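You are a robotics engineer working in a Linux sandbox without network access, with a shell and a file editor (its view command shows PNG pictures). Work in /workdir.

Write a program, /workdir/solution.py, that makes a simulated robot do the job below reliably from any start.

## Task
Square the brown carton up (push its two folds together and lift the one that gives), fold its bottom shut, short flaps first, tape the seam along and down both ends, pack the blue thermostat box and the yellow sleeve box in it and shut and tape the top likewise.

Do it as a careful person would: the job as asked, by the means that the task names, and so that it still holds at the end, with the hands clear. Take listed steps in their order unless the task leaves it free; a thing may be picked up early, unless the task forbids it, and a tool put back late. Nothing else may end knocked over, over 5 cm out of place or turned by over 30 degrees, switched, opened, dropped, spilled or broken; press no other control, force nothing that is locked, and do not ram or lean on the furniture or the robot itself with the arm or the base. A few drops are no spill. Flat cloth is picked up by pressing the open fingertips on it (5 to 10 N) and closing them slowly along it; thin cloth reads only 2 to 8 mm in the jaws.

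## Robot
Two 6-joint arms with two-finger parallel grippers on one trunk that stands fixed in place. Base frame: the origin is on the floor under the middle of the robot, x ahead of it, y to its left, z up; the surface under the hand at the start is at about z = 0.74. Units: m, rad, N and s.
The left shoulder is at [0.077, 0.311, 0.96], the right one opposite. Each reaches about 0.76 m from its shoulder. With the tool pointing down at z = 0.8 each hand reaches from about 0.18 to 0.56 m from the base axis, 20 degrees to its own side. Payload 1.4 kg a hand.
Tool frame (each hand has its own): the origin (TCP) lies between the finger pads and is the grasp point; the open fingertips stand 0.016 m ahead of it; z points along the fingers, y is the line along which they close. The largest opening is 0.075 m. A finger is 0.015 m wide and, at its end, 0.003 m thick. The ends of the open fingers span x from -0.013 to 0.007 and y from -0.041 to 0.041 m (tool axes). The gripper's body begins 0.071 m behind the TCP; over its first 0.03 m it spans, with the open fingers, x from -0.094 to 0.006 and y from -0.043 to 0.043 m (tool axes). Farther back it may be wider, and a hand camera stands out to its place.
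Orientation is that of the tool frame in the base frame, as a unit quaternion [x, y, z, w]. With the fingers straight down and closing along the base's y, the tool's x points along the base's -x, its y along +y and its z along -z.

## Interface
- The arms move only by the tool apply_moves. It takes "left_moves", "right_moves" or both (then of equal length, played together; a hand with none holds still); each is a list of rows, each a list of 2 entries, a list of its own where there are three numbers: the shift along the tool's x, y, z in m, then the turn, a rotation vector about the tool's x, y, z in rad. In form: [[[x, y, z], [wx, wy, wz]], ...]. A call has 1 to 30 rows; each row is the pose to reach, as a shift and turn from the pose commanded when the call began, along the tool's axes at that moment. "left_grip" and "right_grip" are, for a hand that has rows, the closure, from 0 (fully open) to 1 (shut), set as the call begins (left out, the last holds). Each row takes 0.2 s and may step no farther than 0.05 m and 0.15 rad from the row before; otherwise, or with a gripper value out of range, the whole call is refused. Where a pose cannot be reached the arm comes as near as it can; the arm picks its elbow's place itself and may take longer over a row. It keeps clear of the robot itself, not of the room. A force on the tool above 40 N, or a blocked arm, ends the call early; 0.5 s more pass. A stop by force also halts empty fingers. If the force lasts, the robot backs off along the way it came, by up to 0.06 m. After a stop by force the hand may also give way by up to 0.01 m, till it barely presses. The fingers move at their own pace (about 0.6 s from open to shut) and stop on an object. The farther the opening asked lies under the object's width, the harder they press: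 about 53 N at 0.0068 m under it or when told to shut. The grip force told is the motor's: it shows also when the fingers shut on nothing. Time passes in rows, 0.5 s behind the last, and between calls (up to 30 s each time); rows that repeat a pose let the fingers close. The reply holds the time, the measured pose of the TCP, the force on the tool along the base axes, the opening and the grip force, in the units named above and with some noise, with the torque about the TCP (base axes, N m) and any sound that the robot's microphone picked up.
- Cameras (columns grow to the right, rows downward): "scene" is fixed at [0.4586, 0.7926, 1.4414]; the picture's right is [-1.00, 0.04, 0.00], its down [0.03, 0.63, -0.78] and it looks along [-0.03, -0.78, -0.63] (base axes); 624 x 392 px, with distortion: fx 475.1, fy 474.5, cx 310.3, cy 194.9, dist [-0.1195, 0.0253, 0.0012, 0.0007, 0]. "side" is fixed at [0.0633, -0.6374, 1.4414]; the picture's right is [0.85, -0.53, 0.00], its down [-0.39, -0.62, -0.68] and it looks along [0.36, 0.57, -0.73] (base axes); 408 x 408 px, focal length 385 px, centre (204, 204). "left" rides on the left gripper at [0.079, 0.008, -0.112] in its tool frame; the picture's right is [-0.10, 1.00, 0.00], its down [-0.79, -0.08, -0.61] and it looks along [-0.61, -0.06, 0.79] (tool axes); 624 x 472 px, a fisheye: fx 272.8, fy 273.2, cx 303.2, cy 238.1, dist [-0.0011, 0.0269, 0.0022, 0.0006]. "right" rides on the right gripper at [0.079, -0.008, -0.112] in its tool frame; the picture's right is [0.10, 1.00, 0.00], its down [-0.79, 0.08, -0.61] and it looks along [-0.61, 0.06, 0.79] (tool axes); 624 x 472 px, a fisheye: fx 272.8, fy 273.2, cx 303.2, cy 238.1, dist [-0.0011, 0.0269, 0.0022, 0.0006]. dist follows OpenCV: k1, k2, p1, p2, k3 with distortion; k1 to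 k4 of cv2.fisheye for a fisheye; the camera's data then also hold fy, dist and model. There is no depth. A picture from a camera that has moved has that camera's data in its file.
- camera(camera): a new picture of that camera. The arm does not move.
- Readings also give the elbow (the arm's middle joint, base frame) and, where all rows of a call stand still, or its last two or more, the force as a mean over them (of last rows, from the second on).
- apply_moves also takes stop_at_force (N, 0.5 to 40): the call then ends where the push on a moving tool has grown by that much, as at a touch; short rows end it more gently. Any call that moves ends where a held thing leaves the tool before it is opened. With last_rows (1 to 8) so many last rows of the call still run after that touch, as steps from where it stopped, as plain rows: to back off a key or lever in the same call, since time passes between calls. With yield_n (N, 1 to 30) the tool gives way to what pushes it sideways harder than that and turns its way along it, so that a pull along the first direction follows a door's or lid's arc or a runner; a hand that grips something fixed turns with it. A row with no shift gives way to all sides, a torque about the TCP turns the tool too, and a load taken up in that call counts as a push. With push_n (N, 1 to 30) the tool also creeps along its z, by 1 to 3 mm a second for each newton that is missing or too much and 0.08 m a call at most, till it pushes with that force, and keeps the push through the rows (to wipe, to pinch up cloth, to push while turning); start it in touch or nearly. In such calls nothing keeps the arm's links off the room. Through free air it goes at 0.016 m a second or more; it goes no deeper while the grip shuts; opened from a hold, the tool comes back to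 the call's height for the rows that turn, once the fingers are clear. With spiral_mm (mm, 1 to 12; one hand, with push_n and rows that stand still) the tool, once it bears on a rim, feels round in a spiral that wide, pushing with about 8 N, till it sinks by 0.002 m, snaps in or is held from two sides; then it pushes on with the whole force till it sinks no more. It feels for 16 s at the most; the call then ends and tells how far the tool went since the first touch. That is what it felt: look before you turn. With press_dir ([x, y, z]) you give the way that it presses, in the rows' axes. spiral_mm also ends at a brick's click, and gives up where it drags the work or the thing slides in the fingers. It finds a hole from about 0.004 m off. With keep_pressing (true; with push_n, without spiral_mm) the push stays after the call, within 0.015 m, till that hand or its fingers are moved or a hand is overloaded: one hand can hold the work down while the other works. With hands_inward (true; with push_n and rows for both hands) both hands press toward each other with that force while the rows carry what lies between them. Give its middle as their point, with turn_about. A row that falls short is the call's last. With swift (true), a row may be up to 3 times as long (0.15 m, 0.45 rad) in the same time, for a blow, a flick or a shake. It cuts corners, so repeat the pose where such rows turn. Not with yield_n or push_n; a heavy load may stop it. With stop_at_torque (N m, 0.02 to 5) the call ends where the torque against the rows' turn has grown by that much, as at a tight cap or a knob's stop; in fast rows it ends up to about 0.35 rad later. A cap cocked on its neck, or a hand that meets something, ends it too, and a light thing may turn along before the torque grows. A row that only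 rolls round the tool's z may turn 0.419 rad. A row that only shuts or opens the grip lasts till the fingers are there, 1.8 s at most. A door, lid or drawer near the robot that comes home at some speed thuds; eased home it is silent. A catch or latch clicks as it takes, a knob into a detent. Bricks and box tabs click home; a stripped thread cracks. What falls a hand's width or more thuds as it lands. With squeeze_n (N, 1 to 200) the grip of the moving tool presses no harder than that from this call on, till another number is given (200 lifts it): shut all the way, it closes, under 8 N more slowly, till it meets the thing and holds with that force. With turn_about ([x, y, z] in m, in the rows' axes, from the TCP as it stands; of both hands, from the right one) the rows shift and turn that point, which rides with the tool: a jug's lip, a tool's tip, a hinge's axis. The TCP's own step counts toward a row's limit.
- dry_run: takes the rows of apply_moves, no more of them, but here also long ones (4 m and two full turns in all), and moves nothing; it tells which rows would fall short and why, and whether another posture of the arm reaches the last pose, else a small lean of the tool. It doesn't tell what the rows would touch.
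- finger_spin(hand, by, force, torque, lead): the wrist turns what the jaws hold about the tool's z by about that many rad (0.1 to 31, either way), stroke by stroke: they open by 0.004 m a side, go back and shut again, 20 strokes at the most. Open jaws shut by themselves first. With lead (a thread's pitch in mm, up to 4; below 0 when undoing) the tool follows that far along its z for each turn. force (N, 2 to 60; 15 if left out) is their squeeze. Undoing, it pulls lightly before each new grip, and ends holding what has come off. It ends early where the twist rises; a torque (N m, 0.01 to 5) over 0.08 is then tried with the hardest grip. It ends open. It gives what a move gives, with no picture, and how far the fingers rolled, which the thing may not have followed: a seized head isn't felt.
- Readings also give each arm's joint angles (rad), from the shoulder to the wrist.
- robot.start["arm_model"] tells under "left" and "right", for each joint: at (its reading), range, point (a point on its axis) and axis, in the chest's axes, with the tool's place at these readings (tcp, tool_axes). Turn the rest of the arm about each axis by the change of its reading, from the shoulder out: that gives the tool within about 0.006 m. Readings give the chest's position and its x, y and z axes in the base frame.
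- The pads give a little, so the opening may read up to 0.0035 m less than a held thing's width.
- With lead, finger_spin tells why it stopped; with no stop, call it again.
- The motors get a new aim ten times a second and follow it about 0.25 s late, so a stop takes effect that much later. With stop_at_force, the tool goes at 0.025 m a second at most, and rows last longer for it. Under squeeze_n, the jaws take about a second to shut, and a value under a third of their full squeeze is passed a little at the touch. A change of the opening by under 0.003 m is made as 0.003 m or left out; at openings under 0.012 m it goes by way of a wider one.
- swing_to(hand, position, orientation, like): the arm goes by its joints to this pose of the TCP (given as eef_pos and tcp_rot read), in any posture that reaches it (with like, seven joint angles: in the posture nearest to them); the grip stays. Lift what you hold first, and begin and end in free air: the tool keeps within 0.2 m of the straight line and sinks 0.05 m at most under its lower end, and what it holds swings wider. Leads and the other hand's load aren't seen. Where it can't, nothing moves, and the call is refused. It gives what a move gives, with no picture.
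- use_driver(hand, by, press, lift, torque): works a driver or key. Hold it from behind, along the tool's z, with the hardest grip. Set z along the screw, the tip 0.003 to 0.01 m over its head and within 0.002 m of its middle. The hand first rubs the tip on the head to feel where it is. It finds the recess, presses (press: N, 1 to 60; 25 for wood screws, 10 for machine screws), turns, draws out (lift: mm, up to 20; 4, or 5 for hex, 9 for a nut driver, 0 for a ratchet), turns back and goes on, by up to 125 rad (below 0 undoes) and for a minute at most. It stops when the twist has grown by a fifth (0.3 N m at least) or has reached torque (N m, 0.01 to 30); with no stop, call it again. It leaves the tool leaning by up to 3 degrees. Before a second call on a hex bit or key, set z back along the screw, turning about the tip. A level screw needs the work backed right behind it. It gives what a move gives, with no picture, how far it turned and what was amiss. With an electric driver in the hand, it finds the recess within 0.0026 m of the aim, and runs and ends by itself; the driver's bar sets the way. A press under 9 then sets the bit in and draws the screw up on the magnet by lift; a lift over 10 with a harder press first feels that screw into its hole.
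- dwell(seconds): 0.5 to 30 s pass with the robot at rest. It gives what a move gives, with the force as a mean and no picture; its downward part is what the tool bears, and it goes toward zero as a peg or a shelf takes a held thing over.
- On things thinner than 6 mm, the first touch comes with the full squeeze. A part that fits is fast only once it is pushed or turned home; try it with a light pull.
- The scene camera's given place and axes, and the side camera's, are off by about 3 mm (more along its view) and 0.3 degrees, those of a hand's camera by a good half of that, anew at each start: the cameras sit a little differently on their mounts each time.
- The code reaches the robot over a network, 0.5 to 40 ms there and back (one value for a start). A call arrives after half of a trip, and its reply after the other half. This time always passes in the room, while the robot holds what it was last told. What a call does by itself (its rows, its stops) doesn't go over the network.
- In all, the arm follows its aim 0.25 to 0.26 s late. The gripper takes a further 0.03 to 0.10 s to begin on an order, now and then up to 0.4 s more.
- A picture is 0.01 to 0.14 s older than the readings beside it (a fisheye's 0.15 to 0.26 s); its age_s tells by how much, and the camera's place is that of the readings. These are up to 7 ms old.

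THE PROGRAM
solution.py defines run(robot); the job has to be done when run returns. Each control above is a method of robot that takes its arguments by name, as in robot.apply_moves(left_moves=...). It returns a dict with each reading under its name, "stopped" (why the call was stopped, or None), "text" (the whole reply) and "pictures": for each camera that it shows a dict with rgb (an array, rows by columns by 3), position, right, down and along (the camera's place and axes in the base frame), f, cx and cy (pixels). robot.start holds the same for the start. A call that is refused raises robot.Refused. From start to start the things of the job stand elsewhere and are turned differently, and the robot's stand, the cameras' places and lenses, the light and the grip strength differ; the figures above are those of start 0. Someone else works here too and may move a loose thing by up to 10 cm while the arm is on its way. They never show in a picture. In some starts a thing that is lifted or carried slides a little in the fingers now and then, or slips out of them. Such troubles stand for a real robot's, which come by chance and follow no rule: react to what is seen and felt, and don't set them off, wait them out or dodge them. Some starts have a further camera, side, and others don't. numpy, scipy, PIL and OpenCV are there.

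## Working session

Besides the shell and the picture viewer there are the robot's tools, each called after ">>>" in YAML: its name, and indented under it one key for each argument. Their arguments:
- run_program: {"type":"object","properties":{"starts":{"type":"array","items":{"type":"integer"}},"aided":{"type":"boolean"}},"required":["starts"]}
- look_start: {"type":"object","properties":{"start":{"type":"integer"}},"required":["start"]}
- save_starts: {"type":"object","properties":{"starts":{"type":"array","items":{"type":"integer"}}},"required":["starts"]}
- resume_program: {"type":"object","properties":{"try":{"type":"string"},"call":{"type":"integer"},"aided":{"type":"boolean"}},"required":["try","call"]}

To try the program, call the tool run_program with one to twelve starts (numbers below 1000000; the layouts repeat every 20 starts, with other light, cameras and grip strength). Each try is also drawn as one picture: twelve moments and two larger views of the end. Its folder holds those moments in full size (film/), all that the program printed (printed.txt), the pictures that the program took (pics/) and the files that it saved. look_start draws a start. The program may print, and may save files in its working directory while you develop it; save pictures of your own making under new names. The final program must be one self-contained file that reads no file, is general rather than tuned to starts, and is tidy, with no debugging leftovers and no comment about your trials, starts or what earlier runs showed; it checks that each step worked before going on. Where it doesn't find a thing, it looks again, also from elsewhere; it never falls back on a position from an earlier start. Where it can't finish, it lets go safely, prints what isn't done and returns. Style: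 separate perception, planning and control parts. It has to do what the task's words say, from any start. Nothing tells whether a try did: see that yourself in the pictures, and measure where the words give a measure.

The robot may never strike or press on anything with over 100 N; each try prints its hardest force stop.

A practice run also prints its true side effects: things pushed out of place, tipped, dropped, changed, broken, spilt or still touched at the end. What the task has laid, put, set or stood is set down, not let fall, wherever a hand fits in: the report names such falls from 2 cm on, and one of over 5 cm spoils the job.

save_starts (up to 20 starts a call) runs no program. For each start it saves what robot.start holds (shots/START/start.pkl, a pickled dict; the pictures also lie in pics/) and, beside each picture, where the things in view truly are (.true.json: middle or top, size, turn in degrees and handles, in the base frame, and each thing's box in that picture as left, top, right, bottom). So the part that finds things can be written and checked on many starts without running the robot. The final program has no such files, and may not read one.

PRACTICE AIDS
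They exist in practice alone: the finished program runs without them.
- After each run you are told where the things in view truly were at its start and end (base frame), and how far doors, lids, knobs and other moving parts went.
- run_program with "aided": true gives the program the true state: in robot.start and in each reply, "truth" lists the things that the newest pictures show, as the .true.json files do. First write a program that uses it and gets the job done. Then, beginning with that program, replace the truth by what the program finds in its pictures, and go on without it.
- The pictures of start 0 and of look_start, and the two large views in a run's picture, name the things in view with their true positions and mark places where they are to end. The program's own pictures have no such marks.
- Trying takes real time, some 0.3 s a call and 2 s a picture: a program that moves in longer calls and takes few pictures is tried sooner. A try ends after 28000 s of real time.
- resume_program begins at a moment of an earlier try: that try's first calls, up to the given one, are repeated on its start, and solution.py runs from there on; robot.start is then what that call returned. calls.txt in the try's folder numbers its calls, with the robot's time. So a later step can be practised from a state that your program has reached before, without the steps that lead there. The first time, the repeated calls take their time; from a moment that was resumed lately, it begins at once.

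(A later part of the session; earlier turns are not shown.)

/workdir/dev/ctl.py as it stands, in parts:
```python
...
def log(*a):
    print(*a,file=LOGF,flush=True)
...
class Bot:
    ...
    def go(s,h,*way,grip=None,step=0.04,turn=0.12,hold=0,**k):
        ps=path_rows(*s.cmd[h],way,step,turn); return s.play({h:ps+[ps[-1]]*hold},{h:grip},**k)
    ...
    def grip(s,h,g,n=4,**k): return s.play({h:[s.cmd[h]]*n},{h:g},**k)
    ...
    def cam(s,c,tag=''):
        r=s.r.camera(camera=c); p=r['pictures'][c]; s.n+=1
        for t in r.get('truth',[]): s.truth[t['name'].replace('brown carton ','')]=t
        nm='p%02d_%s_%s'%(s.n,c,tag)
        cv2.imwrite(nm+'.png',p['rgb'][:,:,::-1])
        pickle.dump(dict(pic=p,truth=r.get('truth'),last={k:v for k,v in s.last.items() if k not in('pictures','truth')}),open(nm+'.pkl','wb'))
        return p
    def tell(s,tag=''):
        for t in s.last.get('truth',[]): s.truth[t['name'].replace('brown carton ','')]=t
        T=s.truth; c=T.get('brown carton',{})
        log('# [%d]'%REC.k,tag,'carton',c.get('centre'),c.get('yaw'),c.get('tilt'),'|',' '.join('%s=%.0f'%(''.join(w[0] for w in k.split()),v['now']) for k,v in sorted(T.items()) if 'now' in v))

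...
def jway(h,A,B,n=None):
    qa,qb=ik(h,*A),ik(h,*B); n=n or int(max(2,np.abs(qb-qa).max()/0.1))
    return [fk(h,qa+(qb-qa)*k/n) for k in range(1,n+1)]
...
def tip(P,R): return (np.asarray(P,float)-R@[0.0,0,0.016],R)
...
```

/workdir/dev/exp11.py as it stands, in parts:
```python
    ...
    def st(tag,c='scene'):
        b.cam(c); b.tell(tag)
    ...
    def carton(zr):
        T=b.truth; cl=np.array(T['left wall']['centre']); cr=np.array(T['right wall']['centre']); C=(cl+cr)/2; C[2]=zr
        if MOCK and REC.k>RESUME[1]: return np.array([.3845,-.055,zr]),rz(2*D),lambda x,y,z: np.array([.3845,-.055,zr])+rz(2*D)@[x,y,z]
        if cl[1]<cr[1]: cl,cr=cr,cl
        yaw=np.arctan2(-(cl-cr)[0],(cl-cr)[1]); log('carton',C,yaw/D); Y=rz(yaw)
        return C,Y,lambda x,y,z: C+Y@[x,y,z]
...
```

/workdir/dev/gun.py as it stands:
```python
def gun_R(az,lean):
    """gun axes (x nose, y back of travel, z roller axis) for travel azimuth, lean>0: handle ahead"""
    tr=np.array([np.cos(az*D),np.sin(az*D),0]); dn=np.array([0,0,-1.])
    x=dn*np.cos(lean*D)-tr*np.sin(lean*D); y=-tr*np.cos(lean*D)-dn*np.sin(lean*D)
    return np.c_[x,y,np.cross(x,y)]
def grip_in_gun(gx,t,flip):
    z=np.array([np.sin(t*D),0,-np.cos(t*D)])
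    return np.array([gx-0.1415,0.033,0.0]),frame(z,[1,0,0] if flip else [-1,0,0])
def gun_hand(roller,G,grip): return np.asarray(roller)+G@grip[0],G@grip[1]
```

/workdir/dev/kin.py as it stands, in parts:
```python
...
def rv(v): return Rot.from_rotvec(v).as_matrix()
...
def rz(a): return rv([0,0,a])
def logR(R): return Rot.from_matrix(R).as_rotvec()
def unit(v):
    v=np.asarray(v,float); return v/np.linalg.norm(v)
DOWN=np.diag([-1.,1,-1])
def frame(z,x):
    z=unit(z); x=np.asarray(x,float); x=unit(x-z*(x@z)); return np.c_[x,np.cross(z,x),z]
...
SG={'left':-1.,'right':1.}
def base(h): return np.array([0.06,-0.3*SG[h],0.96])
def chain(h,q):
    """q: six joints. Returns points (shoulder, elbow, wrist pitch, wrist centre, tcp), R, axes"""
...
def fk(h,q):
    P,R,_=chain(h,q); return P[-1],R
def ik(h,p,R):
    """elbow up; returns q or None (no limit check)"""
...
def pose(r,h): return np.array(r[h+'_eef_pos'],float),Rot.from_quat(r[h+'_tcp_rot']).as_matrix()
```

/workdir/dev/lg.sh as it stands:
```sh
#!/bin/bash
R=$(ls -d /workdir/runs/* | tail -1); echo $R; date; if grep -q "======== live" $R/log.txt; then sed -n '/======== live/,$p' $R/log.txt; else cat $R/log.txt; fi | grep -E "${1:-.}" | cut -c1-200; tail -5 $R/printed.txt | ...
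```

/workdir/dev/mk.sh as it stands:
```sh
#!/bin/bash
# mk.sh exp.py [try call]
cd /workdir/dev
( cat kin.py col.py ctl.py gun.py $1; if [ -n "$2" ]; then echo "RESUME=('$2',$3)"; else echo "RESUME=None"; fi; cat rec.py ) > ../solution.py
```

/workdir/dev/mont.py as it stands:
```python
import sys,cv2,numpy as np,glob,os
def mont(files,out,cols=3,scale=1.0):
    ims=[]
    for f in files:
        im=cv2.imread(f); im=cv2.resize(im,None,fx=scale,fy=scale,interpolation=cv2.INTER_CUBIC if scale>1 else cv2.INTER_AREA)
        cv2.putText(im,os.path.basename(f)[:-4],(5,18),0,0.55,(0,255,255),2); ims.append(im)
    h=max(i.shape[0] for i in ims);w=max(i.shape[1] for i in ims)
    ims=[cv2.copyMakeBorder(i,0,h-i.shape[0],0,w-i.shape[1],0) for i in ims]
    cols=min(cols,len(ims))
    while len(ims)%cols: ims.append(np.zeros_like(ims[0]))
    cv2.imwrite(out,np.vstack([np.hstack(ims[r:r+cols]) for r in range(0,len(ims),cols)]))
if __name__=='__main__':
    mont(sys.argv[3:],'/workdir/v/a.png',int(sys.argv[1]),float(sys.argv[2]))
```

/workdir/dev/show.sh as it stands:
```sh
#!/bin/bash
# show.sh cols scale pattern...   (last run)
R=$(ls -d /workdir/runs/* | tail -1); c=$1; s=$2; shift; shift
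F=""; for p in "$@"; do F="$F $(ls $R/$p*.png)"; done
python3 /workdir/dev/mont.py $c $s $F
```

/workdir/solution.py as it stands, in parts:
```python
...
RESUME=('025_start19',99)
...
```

View /workdir/v/a.png

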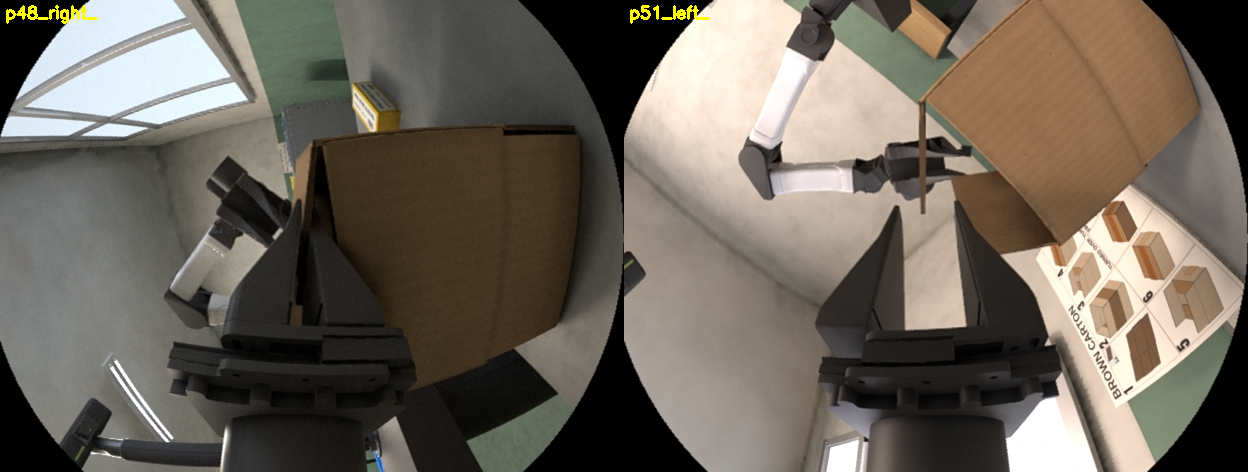

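```bash
cd /workdir/dev
cp exp11.py exp12.py; cat >> exp12.py <<'EOF'
    # live from 111
    C,Y,W=carton(zr)
    RH=Y@frame([0,-0.8,-1],[0,-1,0]); hold=lambda z,y=0.06: tip(W(0,y,z),RH)
    b.go('left',*jway('left',b.cmd['left'],hold(0.08,0.10)),hold(0.075),grip=0); b.cam('left')
    for z in (0.04,0.02,0.0,-0.015,-0.03):
        b.go('left',hold(z),step=0.008); st(z,'side')
    b.cam('left')
    Gc=np.array([0.515,-0.572,0.769]); Gq=rz(17*D); R=Gq@DOWN; p=Gc+Gq@[-0.062,-0.017,-0.002]
    b.go('right',(b.cmd['right'][0]+[-0.02,-0.08,0.0],b.cmd['right'][1]),grip=0)
    J('right',(p+[0,0,0.1],R)); b.go('right',(p,R),step=0.02); b.grip('right',1,6)
    pk=np.array([0.31,-0.62,p[2]]); Rk=rz(30*D)@DOWN
    b.go('right',(p+[0,0,0.05],R),(pk+[0,0,0.05],Rk),(pk,Rk),step=0.015); b.grip('right',0); b.go('right',(pk+[0,0,0.1],Rk)); b.cam('right'); t=b.truth['red tape gun']; log(t)
    Gc=np.array(t['centre']); Gq=rz(t['yaw']*D)
    if MOCK: Gq=rz(30*D); Gc=pk-Gq@[-0.062,-0.017,-0.002]
    p=Gc+Gq@[-0.062,-0.017,-0.002]; R=Gq@rz(np.pi)@DOWN
    J('right',(p+[0,0,0.1],R)); b.cam('right'); b.go('right',(p,R),step=0.02); b.grip('right',1,6); b.go('right',(p+[0,0,0.2],R),step=0.02); b.cam('right')
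    gr=grip_in_gun(-0.062,0,True); az=90+np.arctan2(Y[1,0],Y[0,0])/D
    G=lambda y,z,lean: gun_hand(W(0,y,z),gun_R(az,lean),gr)
    J('right',G(-0.20,0.0,0)); b.go('right',G(-0.15,-0.04,0),step=0.02); b.cam('scene'); b.cam('left'); b.cam('side'); b.cam('right'); log(b.truth['red tape gun'])
EOF
./mk.sh exp12.py 026_start19 111; python3 mock.py 19 | tail -n +3
```

```text
Traceback (most recent call last):
  File "/workdir/dev/mock.py", line 33, in <module>
    ns['run'](m); ns['LOGF'].close()
    ~~~~~~~~~^^^
  File "solution.py", line 343, in run
    try: _run(REC)
         ~~~~^^^^^
  File "solution.py", line 295, in run
    J('right',(p+[0,0,0.1],R)); b.go('right',(p,R),step=0.02); b.grip('right',1,6)
    ~^^^^^^^^^^^^^^^^^^^^^^^^^
  File "solution.py", line 191, in <lambda>
    J=lambda h,P,**k: b.go(h,*jway(h,b.cmd[h],P),**k)
                              ~~~~^^^^^^^^^^^^^^
  File "solution.py", line 162, in jway
    qa,qb=ik(h,*A),ik(h,*B); n=n or int(max(2,np.abs(qb-qa).max()/0.1))
                                                     ~~^~~
TypeError: unsupported operand type(s) for -: 'NoneType' and 'float'
```

```bash
cd /workdir/dev; sed -i 's/Gq=rz(17\*D); R=Gq@DOWN;/Gq=rz(17*D); R=Gq@ry(-25*D)@DOWN;/; s/Rk=rz(30\*D)@DOWN/Rk=rz(30*D)@ry(-25*D)@DOWN/' exp12.py; ./mk.sh exp12.py 026_start19 111; python3 mock.py 19 | tail -n +3
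```

```text
[ 0.351  -0.056   0.9165] [ 0.37   -0.268   0.9165]
carton [ 0.3845 -0.055   0.9165] 1.8734930135999273
======== live from call 111
carton [ 0.3845 -0.06    0.9165] 1.3384429210237379
LOW MARGIN left -0.08439719084787001 [0.3824 0.03   1.0065] [0.3917 0.2038 1.7634 0.8624 0.9623 2.0845]
LOW MARGIN left -0.08439719084787001 [0.3829 0.01   0.997 ] [0.4434 0.2337 1.7681 0.7943 0.979  2.1439]
LOW MARGIN left -0.08439719084787001 [0.3829 0.01   0.9623] [0.4434 0.2671 1.8679 0.661  0.979  2.1439]
LOW MARGIN left -0.08439719084787001 [0.3829 0.01   0.9423] [0.4434 0.294  1.9174 0.5846 0.979  2.1439]
LOW MARGIN left -0.08439719084787001 [0.3829 0.01   0.9215] [0.4434 0.328  1.9628 0.5052 0.979  2.1439]
LOW MARGIN left -0.08439719084787001 [0.3829 0.01   0.9065] [0.4434 0.356  1.9916 0.4484 0.979  2.1439]
LOW MARGIN right -0.9000281414460827 [ 0.4075 -0.2294  0.9733] [-0.2401  0.1551  2.0503  0.9664  0.2822 -2.373 ]
LOW MARGIN right -0.7997870271612646 [ 0.3991 -0.2946  0.9644] [-0.4405  0.3548  1.8422  1.4929  0.3849 -2.8593]
{'name': 'red tape gun', 'centre': [0.515, -0.572, 0.769], 'size': [0.307, 0.125, 0.058], 'yaw': 17.0, 'tilt': 0, 'foot_top_z': [0.74, 0.798], 'handles': [[0.431, -0.616, 0.769]]}
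{'name': 'red tape gun', 'centre': [0.515, -0.572, 0.769], 'size': [0.307, 0.125, 0.058], 'yaw': 17.0, 'tilt': 0, 'foot_top_z': [0.74, 0.798], 'handles': [[0.431, -0.616, 0.769]]}
```

```bash
cd /workdir/dev; sed -i "s/RH=Y@frame(\[0,-0.8,-1\],\[0,-1,0\])/RH=Y@frame([0.1,-1,-1],[0,1,0])/; s/    b.go('right',(b.cmd\['right'\]\[0\]+\[-0.02,-0.08,0.0\],b.cmd\['right'\]\[1\]),grip=0)/    J('right',(np.array([0.38,-0.33,0.97]),ry(-20*D)@DOWN),grip=0)/" exp12.py; ./mk.sh exp12.py 026_start19 111; python3 mock.py 19 | tail -n +5
```

```text
======== live from call 111
carton [ 0.3845 -0.06    0.9165] 1.3384429210237379
{'name': 'red tape gun', 'centre': [0.515, -0.572, 0.769], 'size': [0.307, 0.125, 0.058], 'yaw': 17.0, 'tilt': 0, 'foot_top_z': [0.74, 0.798], 'handles': [[0.431, -0.616, 0.769]]}
{'name': 'red tape gun', 'centre': [0.515, -0.572, 0.769], 'size': [0.307, 0.125, 0.058], 'yaw': 17.0, 'tilt': 0, 'foot_top_z': [0.74, 0.798], 'handles': [[0.431, -0.616, 0.769]]}
```

>>> resume_program:
  try: "026_start19"
  call: 111
  aided: true

```text
start 19: the program ran to its end; ended at 253 s after 33 calls; force stops 0; side effects: carton back bottom is still touched; carton front bottom is still touched; tape gun is still touched; picture: runs/027_start19/film.png
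truly, at the start (base frame, m): brown carton middle [0.4, -0.152, 0.742], turned -87.0 degrees; blue thermostat box middle [0.406, 0.105, 0.76], turned -89.0 degrees; brown carton inside top [0.356, -0.154, 0.818], turned -87.0 degrees; yellow sleeve box middle [0.52, 0.207, 0.76], turned -124.0 degrees; brown carton left bottom flap middle [0.314, -0.127, 0.748], turned to 0.0 degrees (shut 90.0, open 0.0); brown carton front bottom flap middle [0.312, -0.157, 0.742], turned to 0.0 degrees (shut 90.0, open 0.0); brown carton left wall middle [0.399, -0.122, 0.748], turned to 2.0 degrees (shut 90.0, open 0.0); brown carton back bottom flap middle [0.32, -0.306, 0.751], turned to 0.0 degrees (shut 90.0, open 0.0); brown carton left top flap middle [0.484, -0.118, 0.748], turned to 0.0 degrees (shut 90.0, open 0.0); brown carton back wall middle [0.408, -0.302, 0.751], turned to 178.0 degrees (shut 90.0, open 0.0); brown carton front top flap middle [0.489, -0.147, 0.742], turned to 0.0 degrees (shut 90.0, open 0.0); brown carton right bottom flap middle [0.325, -0.336, 0.744], turned to -0.0 degrees (shut 90.0, open 0.0); brown carton right wall middle [0.41, -0.332, 0.744], turned to 2.0 degrees (shut 90.0, open 0.0); brown carton back top flap middle [0.497, -0.297, 0.751], turned to 0.0 degrees (shut 90.0, open 0.0)
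truly, at the end (base frame, m): brown carton middle [0.307, -0.059, 0.866], turned -89.0 degrees; blue thermostat box middle [0.28, 0.238, 0.76], turned 1.0 degrees; brown carton inside top [0.384, -0.058, 0.911], turned -89.0 degrees; yellow sleeve box middle [0.52, 0.207, 0.76], turned -124.0 degrees; brown carton left bottom flap middle [0.381, 0.009, 0.905], turned to 101.8 degrees (shut 90.0, open 0.0); brown carton back bottom flap middle [0.434, -0.063, 0.944], turned to 44.6 degrees (shut 90.0, open 0.0); red tape gun middle [0.383, -0.264, 0.996], turned -153.0 degrees; brown carton front bottom flap middle [0.345, -0.058, 0.917], turned to 90.6 degrees (shut 90.0, open 0.0); brown carton left wall middle [0.382, 0.046, 0.866], turned to 87.4 degrees (shut 90.0, open 0.0); brown carton back wall middle [0.461, -0.063, 0.866], turned to 92.6 degrees (shut 90.0, open 0.0); brown carton right bottom flap middle [0.387, -0.13, 0.905], turned to 102.2 degrees (shut 90.0, open 0.0); brown carton right wall middle [0.386, -0.168, 0.866], turned to 87.4 degrees (shut 90.0, open 0.0); brown carton left top flap middle [0.382, 0.047, 0.782], turned to -1.0 degrees (shut 90.0, open 0.0); brown carton back top flap middle [0.461, -0.063, 0.778], turned to 0.2 degrees (shut 90.0, open 0.0); brown carton front top flap middle [0.308, -0.059, 0.778], turned to 1.4 degrees (shut 90.0, open 0.0); brown carton right top flap middle [0.386, -0.167, 0.782], turned to 0.6 degrees (shut 90.0, open 0.0)
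truly, parts that move: brown carton left bottom flap turns from 90 (shut) to 0 (open) degrees: 0 at the start, 0 to 101.8 on the way, 101.8 at the end; brown carton front bottom flap turns from 90 (shut) to 0 (open) degrees: 0 at the start, 0 to 90.6 on the way, 90.6 at the end; brown carton left wall turns from 90 (shut) to 0 (open) degrees: 2 at the start, 2 to 88.4 on the way, 87.4 at the end; brown carton back bottom flap turns from 90 (shut) to 0 (open) degrees: 0 at the start, 0 to 75.5 on the way, 44.6 at the end; brown carton left top flap turns from 90 (shut) to 0 (open) degrees: 0 at the start, -1 to 0 on the way, -1 at the end; brown carton back wall turns from 90 (shut) to 0 (open) degrees: 178 at the start, 91.6 to 178 on the way, 92.6 at the end; brown carton front top flap turns from 90 (shut) to 0 (open) degrees: 0 at the start, -0.4 to 2 on the way, 1.4 at the end; brown carton right bottom flap turns from 90 (shut) to 0 (open) degrees: -0 at the start, -0 to 102.3 on the way, 102.2 at the end
```

```bash
cd /workdir/dev; ./lg.sh; ls ../runs/027*/ | grep png | tail -14 | tr '\n' ' '
```

```text
/workdir/runs/027_start19
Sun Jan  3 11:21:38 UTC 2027
======== live from call 111
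carton [ 0.3845 -0.06    0.9165] 1.3384429210237379
 l [112] t=207.9 p [0.3837 0.011  1.0039] err [ 2.  -0.2  1.1] [ 0.5  0.5 -0. ] F [-5.8, 2.7, -2.7] w 0.0746
 l [114] t=209.4 p [0.3851 0.0074 0.9717] err [ 3.4 -3.8  3.9] [-0.1 -0.5 -0. ] F [-0.9, -0.3, 3.2] w 0.0746
# [115] 0.04 carton [0.307, -0.059, 0.866] -89.0 90 | bbf=39 btf=1 bw=93 fbf=48 ftf=1 lbf=102 ltf=-1 lw=87 rbf=102 rtf=1 rw=87
 l [116] t=210.6 p [0.3864 0.0039 0.9563] err [ 4.7 -7.3  8.5] [-1.2 -1.2 -0.2] F [1.2, 0.4, 5.6] w 0.0746
# [117] 0.02 carton [0.309, -0.059, 0.866] -89.0 90 | bbf=49 btf=1 bw=93 fbf=61 ftf=0 lbf=102 ltf=-1 lw=87 rbf=102 rtf=1 rw=87
 l [118] t=211.7 p [ 0.3919 -0.0012  0.9431] err [ 10.2 -12.4  15.3] [-2.9 -2.6 -0.5] F [-1.2, 0.9, 9.9] w 0.0746
# [119] 0.0 carton [0.31, -0.059, 0.866] -89.0 90 | bbf=56 btf=2 bw=93 fbf=76 ftf=-0 lbf=102 ltf=-1 lw=87 rbf=102 rtf=1 rw=87
 l [120] t=212.7 p [ 0.399  -0.0042  0.9341] err [ 17.3 -15.4  21.3] [-4.2 -4.5 -0.8] F [0.2, -0.3, 11.0] w 0.0746
# [121] -0.015 carton [0.31, -0.059, 0.866] -89.0 90 | bbf=59 btf=2 bw=93 fbf=88 ftf=-0 lbf=102 ltf=-1 lw=87 rbf=102 rtf=1 rw=87
 l [122] t=213.6 p [ 0.4066 -0.0125  0.9299] err [ 24.9 -23.7  32.1] [-6.7 -6.5 -0.9] F [1.5, 1.8, 16.9] w 0.0742
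# [123] -0.03 carton [0.308, -0.059, 0.866] -89.0 90 | bbf=45 btf=1 bw=93 fbf=91 ftf=1 lbf=102 ltf=-1 lw=87 rbf=102 rtf=1 rw=87
 r [125] t=218.0 p [ 0.3818 -0.3297  0.9669] err [ 1.8  0.3 -3.1] [-0.5 -0.1  0.7] F [-2.6, -0.4, -2.3] w 0.0746
 r [126] t=220.9 p [ 0.4635 -0.607   0.8683] err [ 2.8 -0.6  1.3] [-0.8  0.2 -0.2] F [-5.5, 5.6, -1.1] w 0.0746
 r [127] t=222.4 p [ 0.4611 -0.6084  0.7703] err [ 0.4 -2.   3.3] [-0.8  0.4 -0.1] F [1.1, -1.5, 2.3] w 0.0746
 r [128] t=224.6 p [ 0.4631 -0.6115  0.7703] err [ 2.4 -5.1  3.3] [-1.6 -0.4  0.3] F [-1.5, 1.9, 2.1] w 0.0218
 r [129] t=228.9 p [ 0.3075 -0.6259  0.769 ] err [-2.5 -5.9  2. ] [-2.1  1.6  0. ] F [-1.4, 0.0, 6.0] w 0.0218
 r [130] t=230.6 p [ 0.3107 -0.6228  0.7672] err [ 0.7 -2.8  0.2] [-0.8  0.4  0. ] F [-1.1, 1.3, 1.3] w 0.0749
 r [131] t=231.7 p [ 0.3108 -0.6184  0.8656] err [ 0.8  1.6 -1.4] [-0.7  0.5  0.2] F [1.1, -0.8, -1.7] w 0.0749
{'name': 'red tape gun', 'centre': [0.352, -0.563, 0.769], 'size': [0.307, 0.125, 0.058], 'yaw': 32.0, 'tilt': 0, 'foot_top_z': [0.74, 0.798], 'handles': [[0.282, -0.628, 0.769]]}
 r [133] t=238.3 p [ 0.3104 -0.6109  0.8671] err [ 2.  -0.6  0.1] [-0.4 -0.1  0.4] F [-3.0, 6.9, 0.2] w 0.0749
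 r [135] t=240.0 p [ 0.3112 -0.6131  0.7681] err [ 2.8 -2.8  1.1] [-0.3 -0.1  0.4] F [-0.8, 1.6, 1.9] w 0.0749
 r [136] t=242.2 p [ 0.3134 -0.6177  0.7679] err [ 5.  -7.4  0.9] [-1.5 -0.4  0. ] F [1.9, -3.0, 1.9] w 0.0218
 r [137] t=244.9 p [ 0.3091 -0.6125  0.9615] err [ 0.7 -2.2 -5.5] [-1.5  1.2 -0.2] F [0.2, 0.6, -6.9] w 0.0218
 r [139] t=251.4 p [ 0.3875 -0.2903  1.0966] err [ -2.4   2.6 -23.4] [ 0.4  4.8 -0. ] F [3.9, -1.3, -1.0] w 0.0218
 r [140] t=252.8 p [ 0.3868 -0.2419  1.0581] err [ -2.    1.1 -21.9] [-0.7  4.1  0.6] F [-0.6, -1.9, 0.2] w 0.0218
{'name': 'red tape gun', 'centre': [0.383, -0.264, 0.996], 'size': [0.307, 0.125, 0.058], 'yaw': -153.0, 'tilt': 80, 'foot_top_z': [0.835, 1.157], 'handles': [[0.398, -0.239, 1.086]]}
p52_left_.png p53_side_.png p54_side_.png p55_side_.png p56_side_.png p57_side_.png p58_left_.png p59_right_.png p60_right_.png p61_right_.png p62_scene_.png p63_left_.png p64_side_.png p65_right_.png 
```

```bash
cd /workdir/dev; ./show.sh 3 0.8 p52 p58 p62 p63 p64 p65
```

```text
(no output)
```

View /workdir/v/a.png

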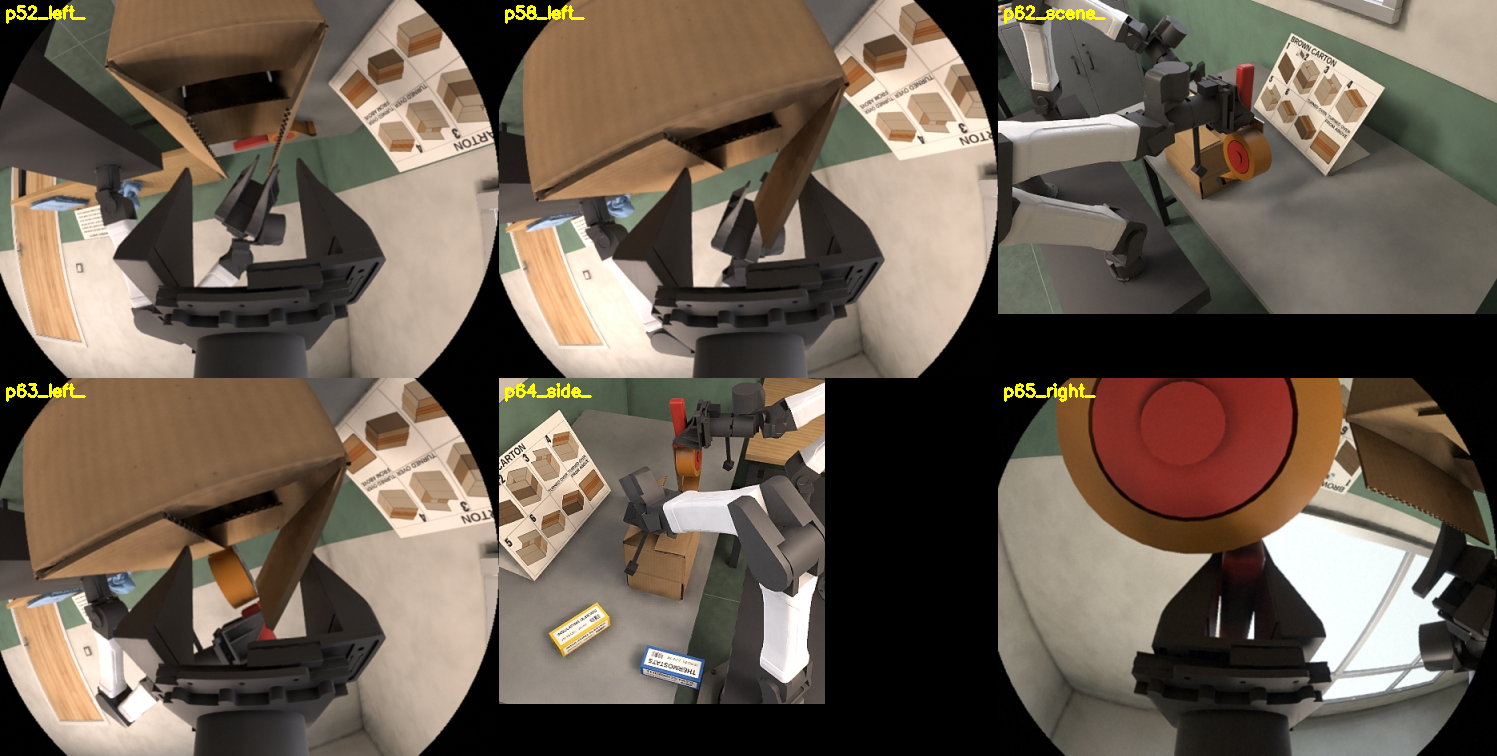

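```bash
cd /workdir/dev; cat > t.py <<'EOF'
exec(open('kin.py').read())
import pickle,glob
def jac(h,q):
    P,R,ax=chain(h,q); o=np.array([base(h),P[0],P[1],P[2],P[3],P[3]])
    return np.r_[np.cross(ax,P[-1]-o).T,ax.T]
S=[]
for run in ('027_start19','023_start19','022_start19','017_start19'):
    fs=sorted(glob.glob(f'/workdir/runs/{run}/rec/*.pkl')); r=pickle.load(open(fs[0],'rb'))[2]
    cmd={h:pose(r,h) for h in SG}
    for f in fs[1:]:
        n,a,r=pickle.load(open(f,'rb'))
        if n!='apply_moves' or isinstance(r,str): continue
        for h in SG:
            if h+'_moves' not in a: continue
            d,w=a[h+'_moves'][-1]; p,R=cmd[h]; q0=ik(h,p,R); cmd[h]=(p+R@d,R@rv(w))
            if r['stopped'] or 'out of reach' in r['text']: cmd[h]=pose(r,h); continue
            qc=ik(h,*cmd[h]); qm=ik(h,*pose(r,h))
            if qc is None or qm is None or q0 is None: continue
            tau=jac(h,qm).T@np.r_[r[h+'_wrist_force'],r[h+'_moment']]
            S.append((h=='left',*(qm-qc),*tau,*(qc-q0)))
S=np.unique(np.array(S),axis=0); print(len(S))
import matplotlib; 
EOF
python3 t.py 2>&1 | tail -2; python3 - <<'EOF'
src=open('/workdir/dev/t.py').read().replace('import matplotlib; ','')
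exec(src)
import cv2
im=np.full((600,1200,3),255,np.uint8)
for j in range(6):
    x,y=S[:,1+j],S[:,7+j]; k=np.polyfit(x,y,1); print(j,'k',k,'res',np.std(y-np.polyval(k,x)),'range',x.min(),x.max(), np.percentile(np.abs(x),50))
    ox,oy=200+400*(j%3),150+300*(j//3); sx=190/np.abs(x).max(); sy=140/np.abs(y).max()
    cv2.line(im,(ox-190,oy),(ox+190,oy),(0,0,0)); cv2.line(im,(ox,oy-140),(ox,oy+140),(0,0,0)); cv2.putText(im,'j%d x%.3f y%.1f'%(j+1,np.abs(x).max(),np.abs(y).max()),(ox-190,oy-130),0,.5,(0,0,0))
    for s,a,b_ in zip(S,x,y): cv2.circle(im,(int(ox+a*sx),int(oy-b_*sy)),2,(255,0,0) if s[0] else (0,0,255),-1)
cv2.imwrite('/workdir/v/a.png',im)
EOF
```

```text
    ^^^^^^^^^^^^^^^^^
ModuleNotFoundError: No module named 'matplotlib'
154
0 k [53.1266 -0.2353] res 0.9228088782919267 range -0.01195510985191972 0.016116589876515222 0.004483437000343482
1 k [ 9.1485 -0.7546] res 1.3113530246093434 range -0.02441282681508672 0.032318198308813995 0.006694713977905498
2 k [11.8916 -0.4916] res 1.6412077131264786 range -0.055609235177375926 0.02587902605595027 0.015019599486504887
3 k [10.964  -0.1596] res 0.8827621853601506 range -0.17055785815104674 0.07544679596300474 0.021110791591663736
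4 k [12.5324 -0.0974] res 0.2181631422506616 range -0.07099540735436749 0.08221175808966108 0.010587392340711932
5 k [4.2952 0.0072] res 0.1432788757065719 range -0.06206427329226827 0.05187496691471122 0.006186269550897738
```

View /workdir/v/a.png

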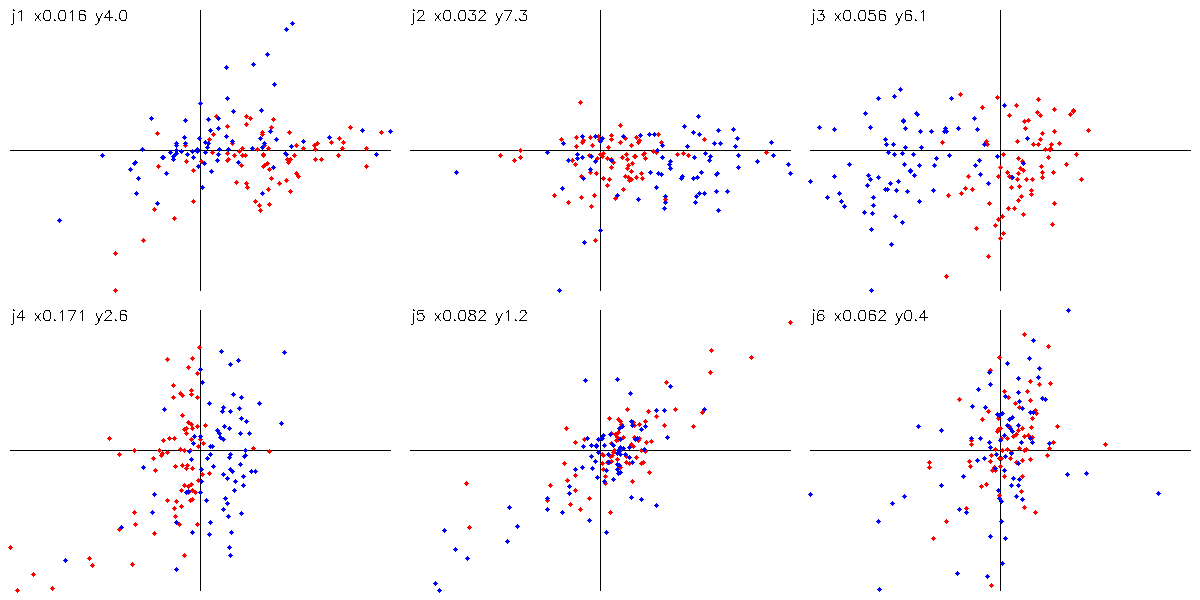

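```bash
cd /workdir/dev; cat >> kin.py <<'EOF'
KJ=np.array([120,120,120,13,13,10.])
def jac(h,q):
    P,R,ax=chain(h,q); o=np.array([base(h),P[0],P[1],P[2],P[3],P[3]])
    return np.r_[np.cross(ax,P[-1]-o).T,ax.T]
def loaded(h,P,*loads):
    """pose to command so that the tool rests at P while it exerts the forces (F, at point)"""
    q=ik(h,*P)
    if q is None: return P
    w=sum(np.r_[F,np.cross(np.asarray(at)-P[0],F)] for F,at in loads)
    return fk(h,q+jac(h,q).T@w/KJ)
EOF
python3 - <<'EOF'
s=open('exp12.py').read()
i=s.index("    RH=Y@frame"); j=s.index("    Gc=np.array([0.515"); k=s.index("    gr=grip_in_gun")
s=s[:i]+s[j:k]+'''    gr=grip_in_gun(-0.062,0,True); az=90+np.arctan2(Y[1,0],Y[0,0])/D
    corr=[np.zeros(3),np.zeros(3)]
    def G(y,z,lean,F=(0,0,0)):
        Q=rv(corr[1])@gun_R(az,lean); P=gun_hand(W(0,y,z)+corr[0],Q,gr)
        return loaded('right',P,(np.array([0,0,5.]),P[0]+Q@[0.08,0.017,0]),(Y@np.array(F,float),W(0,y,z)+corr[0]))
    def gun_true(lean):
        t=b.truth['red tape gun']; c=np.array(t['centre']); d=c-np.array(t['handles'][0]); Q=gun_R(az,lean)
        for _ in range(3): Q=rv(np.cross(unit(Q@[.0933,.017,0]),unit(d)))@Q
        ro=c+Q@[.1415,-.05,0]; log('  roller',Y.T@(ro-C),'tilt',logR(Q@gun_R(az,lean).T)/D); return ro,Q
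    J('right',G(-0.16,0.05,10))
    RH=Y@frame([0.1,-1,-1],[0,1,0])
    def hold(z,F,y=0.06):
        P=tip(W(0,y,z),RH); return loaded('left',P,(np.array([0,0,-F]),W(0,y,z)))
    b.go('left',*jway('left',b.cmd['left'],hold(0.08,0,0.10)),hold(0.075,0),grip=0); b.cam('left')
    for _ in range(2):
        b.cam('scene'); ro,Q=gun_true(10)
        if not MOCK: corr[0]+=W(0,-0.16,0.05)-ro; corr[1]+=logR(gun_R(az,10)@Q.T)
        b.go('right',G(-0.16,0.05,10))
    b.cam('scene'); gun_true(10); log(corr)
    for z,F,g in ((0.045,2,0),(0.025,8,0),(0.012,14,0.3),(0.004,16,0.5)):
        b.go('left',hold(z,F),step=0.008,grip=g); st(z,'side'); pm,Rm=pose(b.last,'left'); log('  tip',Y.T@(pm+Rm@[0,0,.016]-C),logR(Rm@RH.T)/D)
    b.cam('left')
    b.go('right',G(-0.16,-0.045,10),G(-0.13,-0.045,10),step=0.02); b.cam('scene'); gun_true(10)
'''
open('exp12.py','w').write(s)
EOF
./mk.sh exp12.py 026_start19 111; python3 mock.py 19 | tail -n +5 | cut -c1-150
```

```text
======== live from call 111
carton [ 0.3845 -0.06    0.9165] 1.3384429210237379
{'name': 'red tape gun', 'centre': [0.515, -0.572, 0.769], 'size': [0.307, 0.125, 0.058], 'yaw': 17.0, 'tilt': 0, 'foot_top_z': [0.74, 0.798], 'handle
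  roller [ 0.2024 -0.3908 -0.1391] tilt [ 43.5313 -83.1051  31.1534]
  roller [ 0.2024 -0.3908 -0.1391] tilt [ 43.5313 -83.1051  31.1534]
  roller [ 0.2024 -0.3908 -0.1391] tilt [ 43.5313 -83.1051  31.1534]
[array([0., 0., 0.]), array([0., 0., 0.])]
  tip [-0.0003  0.0624  0.0356] [1.8241 1.6047 0.6923]
  tip [-0.0119  0.0762 -0.0049] [5.772  5.2001 1.5657]
  tip [-0.0253  0.0913 -0.0362] [9.7721 8.7338 2.3254]
  tip [-0.0304  0.0968 -0.0497] [11.111   9.8909  2.5531]
  roller [ 0.2024 -0.3908 -0.1391] tilt [ 43.5313 -83.1051  31.1534]
```

>>> resume_program:
  try: "026_start19"
  call: 111
  aided: true

```text
start 19: the program ran to its end; ended at 256 s after 34 calls; force stops 0; side effects: carton back bottom is still touched; carton front bottom is still touched; tape gun is still touched; picture: runs/028_start19/film.png
truly, at the start (base frame, m): brown carton middle [0.4, -0.152, 0.742], turned -87.0 degrees; blue thermostat box middle [0.406, 0.105, 0.76], turned -89.0 degrees; brown carton inside top [0.356, -0.154, 0.818], turned -87.0 degrees; yellow sleeve box middle [0.52, 0.207, 0.76], turned -124.0 degrees; brown carton left bottom flap middle [0.314, -0.127, 0.748], turned to 0.0 degrees (shut 90.0, open 0.0); brown carton front bottom flap middle [0.312, -0.157, 0.742], turned to 0.0 degrees (shut 90.0, open 0.0); brown carton left wall middle [0.399, -0.122, 0.748], turned to 2.0 degrees (shut 90.0, open 0.0); brown carton back bottom flap middle [0.32, -0.306, 0.751], turned to 0.0 degrees (shut 90.0, open 0.0); brown carton left top flap middle [0.484, -0.118, 0.748], turned to 0.0 degrees (shut 90.0, open 0.0); brown carton back wall middle [0.408, -0.302, 0.751], turned to 178.0 degrees (shut 90.0, open 0.0); brown carton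 front top flap middle [0.489, -0.147, 0.742], turned to 0.0 degrees (shut 90.0, open 0.0); brown carton right bottom flap middle [0.325, -0.336, 0.744], turned to -0.0 degrees (shut 90.0, open 0.0); brown carton right wall middle [0.41, -0.332, 0.744], turned to 2.0 degrees (shut 90.0, open 0.0); brown carton back top flap middle [0.497, -0.297, 0.751], turned to 0.0 degrees (shut 90.0, open 0.0)
truly, at the end (base frame, m): brown carton middle [0.308, -0.059, 0.866], turned -89.0 degrees; blue thermostat box middle [0.28, 0.238, 0.76], turned 1.0 degrees; brown carton inside top [0.385, -0.057, 0.911], turned -89.0 degrees; yellow sleeve box middle [0.52, 0.207, 0.76], turned -124.0 degrees; brown carton left bottom flap middle [0.382, 0.009, 0.905], turned to 101.8 degrees (shut 90.0, open 0.0); brown carton front bottom flap middle [0.346, -0.058, 0.917], turned to 90.6 degrees (shut 90.0, open 0.0); red tape gun middle [0.391, -0.217, 1.018], turned -85.0 degrees; brown carton back bottom flap middle [0.424, -0.063, 0.919], turned to 86.6 degrees (shut 90.0, open 0.0); brown carton left wall middle [0.383, 0.047, 0.866], turned to 87.4 degrees (shut 90.0, open 0.0); brown carton back wall middle [0.462, -0.062, 0.866], turned to 92.6 degrees (shut 90.0, open 0.0); brown carton right bottom flap middle [0.388, -0.13, 0.905], turned to 102.2 degrees (shut 90.0, open 0.0); brown carton left top flap middle [0.383, 0.047, 0.782], turned to -1.0 degrees (shut 90.0, open 0.0); brown carton right wall middle [0.388, -0.167, 0.866], turned to 87.4 degrees (shut 90.0, open 0.0); brown carton front top flap middle [0.308, -0.059, 0.778], turned to 0.2 degrees (shut 90.0, open 0.0); brown carton back top flap middle [0.461, -0.062, 0.778], turned to 1.3 degrees (shut 90.0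, open 0.0); brown carton right top flap middle [0.387, -0.167, 0.782], turned to 0.6 degrees (shut 90.0, open 0.0)
truly, parts that move: brown carton left bottom flap turns from 90 (shut) to 0 (open) degrees: 0 at the start, 0 to 101.8 on the way, 101.8 at the end; brown carton front bottom flap turns from 90 (shut) to 0 (open) degrees: 0 at the start, 0 to 90.6 on the way, 90.6 at the end; brown carton left wall turns from 90 (shut) to 0 (open) degrees: 2 at the start, 2 to 87.4 on the way, 87.4 at the end; brown carton back bottom flap turns from 90 (shut) to 0 (open) degrees: 0 at the start, 0 to 86.6 on the way, 86.6 at the end; brown carton left top flap turns from 90 (shut) to 0 (open) degrees: 0 at the start, -1 to 0 on the way, -1 at the end; brown carton back wall turns from 90 (shut) to 0 (open) degrees: 178 at the start, 92.6 to 178 on the way, 92.6 at the end; brown carton front top flap turns from 90 (shut) to 0 (open) degrees: 0 at the start, -0.1 to 0.8 on the way, 0.2 at the end; brown carton right bottom flap turns from 90 (shut) to 0 (open) degrees: -0 at the start, -0 to 102.2 on the way, 102.2 at the end
```

```bash
cd /workdir/dev; ./lg.sh | tail -32; ls ../runs/028*/ | grep png | tail -14 | tr '\n' ' '
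```

```text
 r [115] t=214.7 p [ 0.4615 -0.6123  0.7688] err [ 0.8 -5.9  1.8] [-1.6 -0.2 -0.2] F [-2.3, 2.0, 0.7] w 0.0218
 r [116] t=219.0 p [ 0.305  -0.6265  0.7687] err [-5.  -6.5  1.7] [-1.9  1.7 -0. ] F [0.3, 1.2, -1.2] w 0.0218
 r [117] t=220.7 p [ 0.3091 -0.6237  0.77  ] err [-0.9 -3.7  3. ] [-0.8  0.4  0. ] F [-1.7, 4.3, 1.5] w 0.0749
 r [118] t=221.8 p [ 0.3079 -0.6196  0.8658] err [-2.1  0.4 -1.2] [-0.5  0.6 -0.2] F [-0.2, -0.3, -2.7] w 0.0749
{'name': 'red tape gun', 'centre': [0.353, -0.561, 0.769], 'size': [0.307, 0.125, 0.058], 'yaw': 32.0, 'tilt': 0, 'foot_top_z': [0.74, 0.798], 'handles': [[0.283, -0.626, 0.769]]}
 r [120] t=228.4 p [ 0.3115 -0.6089  0.8658] err [ 2.1 -0.6 -1.2] [-0.6 -0.2  0.4] F [-1.9, 3.9, -1.1] w 0.0749
 r [122] t=230.0 p [ 0.311  -0.6092  0.7695] err [ 1.6 -0.9  2.5] [-0.5 -0.3  0.4] F [0.0, 0.5, 1.5] w 0.0749
 r [123] t=232.1 p [ 0.3129 -0.6152  0.7694] err [ 3.5 -6.9  2.4] [-1.8 -0.6  0. ] F [-1.4, 2.8, 0.4] w 0.0218
 r [124] t=234.8 p [ 0.3089 -0.6117  0.9607] err [-0.5 -3.4 -6.3] [-1.5  1.1 -0.4] F [-0.4, 1.7, -7.0] w 0.0218
 r [126] t=241.4 p [ 0.4163 -0.248   1.1511] err [ -4.    3.8 -22. ] [-0.7  3.9  0.7] F [1.6, -0.3, -3.8] w 0.0218
 r [127] t=242.5 p [ 0.3882 -0.2111  1.1811] err [  0.6   7.2 -21.7] [-1.   3.7  0.4] F [3.9, -0.4, -0.4] w 0.0218
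 l [128] t=246.6 p [0.3838 0.0102 1.0056] err [ 2.1 -1.   2.8] [ 0.4  0.4 -0.2] F [-2.3, 1.0, -0.6] w 0.0746
  roller [-0.0026 -0.1643  0.0571] tilt [-4.6202  2.6891 -1.0358]
 r [131] t=247.5 p [ 0.3797 -0.2264  1.1744] err [  0.2   4.1 -23.4] [-1.8  4.2  0. ] F [2.6, 1.2, -0.2] w 0.0218
  roller [-0.003  -0.1668  0.0482] tilt [-0.5866  0.4343 -0.1659]
 r [133] t=248.2 p [ 0.3802 -0.2223  1.176 ] err [ -0.5   3.5 -23.2] [-2.2  4.1  0.1] F [-0.7, -2.4, -4.1] w 0.0218
  roller [-0.0005 -0.1614  0.0495] tilt [-0.0227 -0.1301  0.048 ]
[array([ 0.0053,  0.0112, -0.0054]), array([ 0.0909, -0.0545,  0.021 ])]
 l [135] t=249.8 p [0.3847 0.0109 0.9696] err [ 6.1 -4.1  3.9] [-0.3 -0.4 -0. ] F [-0.4, -0.1, 4.4] w 0.0749
# [136] 0.045 carton [0.307, -0.059, 0.866] -89.0 90 | bbf=41 btf=1 bw=93 fbf=48 ftf=1 lbf=102 ltf=-1 lw=87 rbf=102 rtf=1 rw=87
  tip [0.0029 0.0598 0.0416] [0.9683 0.847  0.2854]
 l [137] t=251.5 p [0.3755 0.0105 0.9414] err [  8.  -17.   15.5] [-3.9 -2.2 -1.2] F [-0.8, 1.3, 9.6] w 0.0749
# [138] 0.025 carton [0.309, -0.059, 0.866] -89.0 90 | bbf=71 btf=2 bw=93 fbf=69 ftf=-0 lbf=102 ltf=-1 lw=87 rbf=102 rtf=1 rw=87
  tip [-0.0067  0.0597  0.0133] [ 1.4026  2.5479 -0.041 ]
 l [139] t=253.1 p [0.3778 0.0088 0.9245] err [ 23.  -32.3  29.4] [-8.6 -5.4 -1.3] F [0.3, -0.3, 19.9] w 0.0528
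# [140] 0.012 carton [0.309, -0.059, 0.866] -89.0 90 | bbf=86 btf=2 bw=93 fbf=91 ftf=0 lbf=102 ltf=-1 lw=87 rbf=102 rtf=1 rw=87
  tip [-0.0045  0.0578 -0.0035] [0.71   2.9393 0.4618]
 l [141] t=254.0 p [0.3803 0.0062 0.9181] err [ 30.3 -39.9  36.4] [-11.   -7.3  -1.6] F [1.5, -0.2, 23.2] w 0.0378
# [142] 0.004 carton [0.308, -0.059, 0.866] -89.0 90 | bbf=87 btf=1 bw=93 fbf=91 ftf=0 lbf=102 ltf=-1 lw=87 rbf=102 rtf=1 rw=87
  tip [-0.0019  0.0549 -0.0097] [-0.3617  2.2021  0.3563]
 r [144] t=256.0 p [ 0.3816 -0.1913  1.0796] err [ -1.4   2.7 -21.5] [-2.   3.6  0.5] F [-2.2, -2.6, -3.1] w 0.0218
  roller [ 0.0045 -0.132  -0.0464] tilt [ 0.185  -0.6844  0.255 ]
p51_left_.png p52_right_.png p53_right_.png p54_right_.png p55_left_.png p56_scene_.png p57_scene_.png p58_scene_.png p59_side_.png p60_side_.png p61_side_.png p62_side_.png p63_left_.png p64_scene_.png 
```

```bash
cd /workdir/dev; cp exp12.py exp13.py; cat >> exp13.py <<'EOF'
    # live from 145
    def tp(tag,lean):
        b.cam('scene',tag); gun_true(lean); b.tell(tag)
    b.go('right',G(-0.1195,-0.045,10),G(-0.1195,-0.045,10,(0,5,0)),step=0.005,hold=3); tp('wall',10)
    b.go('right',G(-0.1195,-0.005,10,(0,5,0)),step=0.005); tp('up',10)
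    b.go('right',*[G(-0.1075-0.012*np.cos(a*D),0.003+0.012*np.sin(a*D),10,(0,5*np.cos(a*D),-6*np.sin(a*D))) for a in (0,30,60,90)],step=0.005); tp('over',10); b.cam('left')
    b.go('right',G(-0.04,0.015,0,(0,0,-6)),step=0.008); tp('top',0); b.cam('left')
    b.go('right',G(-0.0,0.015,-10,(0,0,-6)),step=0.008); tp('top',-10); b.cam('left'); b.cam('side')
EOF
./mk.sh exp13.py 028_start19 145; python3 mock.py 19 | sed -n '/live/,$p' | grep -v roller| cut -c1-150
```

```text
(no output)
```

```bash
cd /workdir/dev; python3 mock.py 19 | tail -12 | cut -c1-150; tail -3 ../runs/028_start19/calls.txt
```

```text
replay differs at 120 right_moves
exit: replay mismatch at 121: camera apply_moves
-0.004077222981616724 0.0009092559171982595
[ 0.351  -0.049   0.9165] [ 0.369  -0.262   0.9165]
[ 0.351  -0.056   0.9165] [ 0.37   -0.268   0.9165]
carton [ 0.3845 -0.055   0.9165] 1.8734930135999273
carton [ 0.3845 -0.06    0.9165] 1.3384429210237379
{'name': 'red tape gun', 'centre': [0.353, -0.561, 0.769], 'size': [0.307, 0.125, 0.058], 'yaw': 32.0, 'tilt': 0, 'foot_top_z': [0.74, 0.798], 'handle

143 254.1 s camera
144 256.0 s apply_moves
145 256.0 s camera
```

```bash
cd /workdir/dev; cat >> ctl.py <<'EOF'
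def fake(): return MOCK and (not RESUME or REC.k>RESUME[1])
EOF
sed -i 's/if MOCK: Gq/if fake(): Gq/; s/if not MOCK: corr/if not fake(): corr/' exp12.py exp13.py; ./mk.sh exp13.py 028_start19 145; python3 mock.py 19 | sed -n '/live/,$p' | grep -v roller| cut -c1-150
```

```text
======== live from call 145
```

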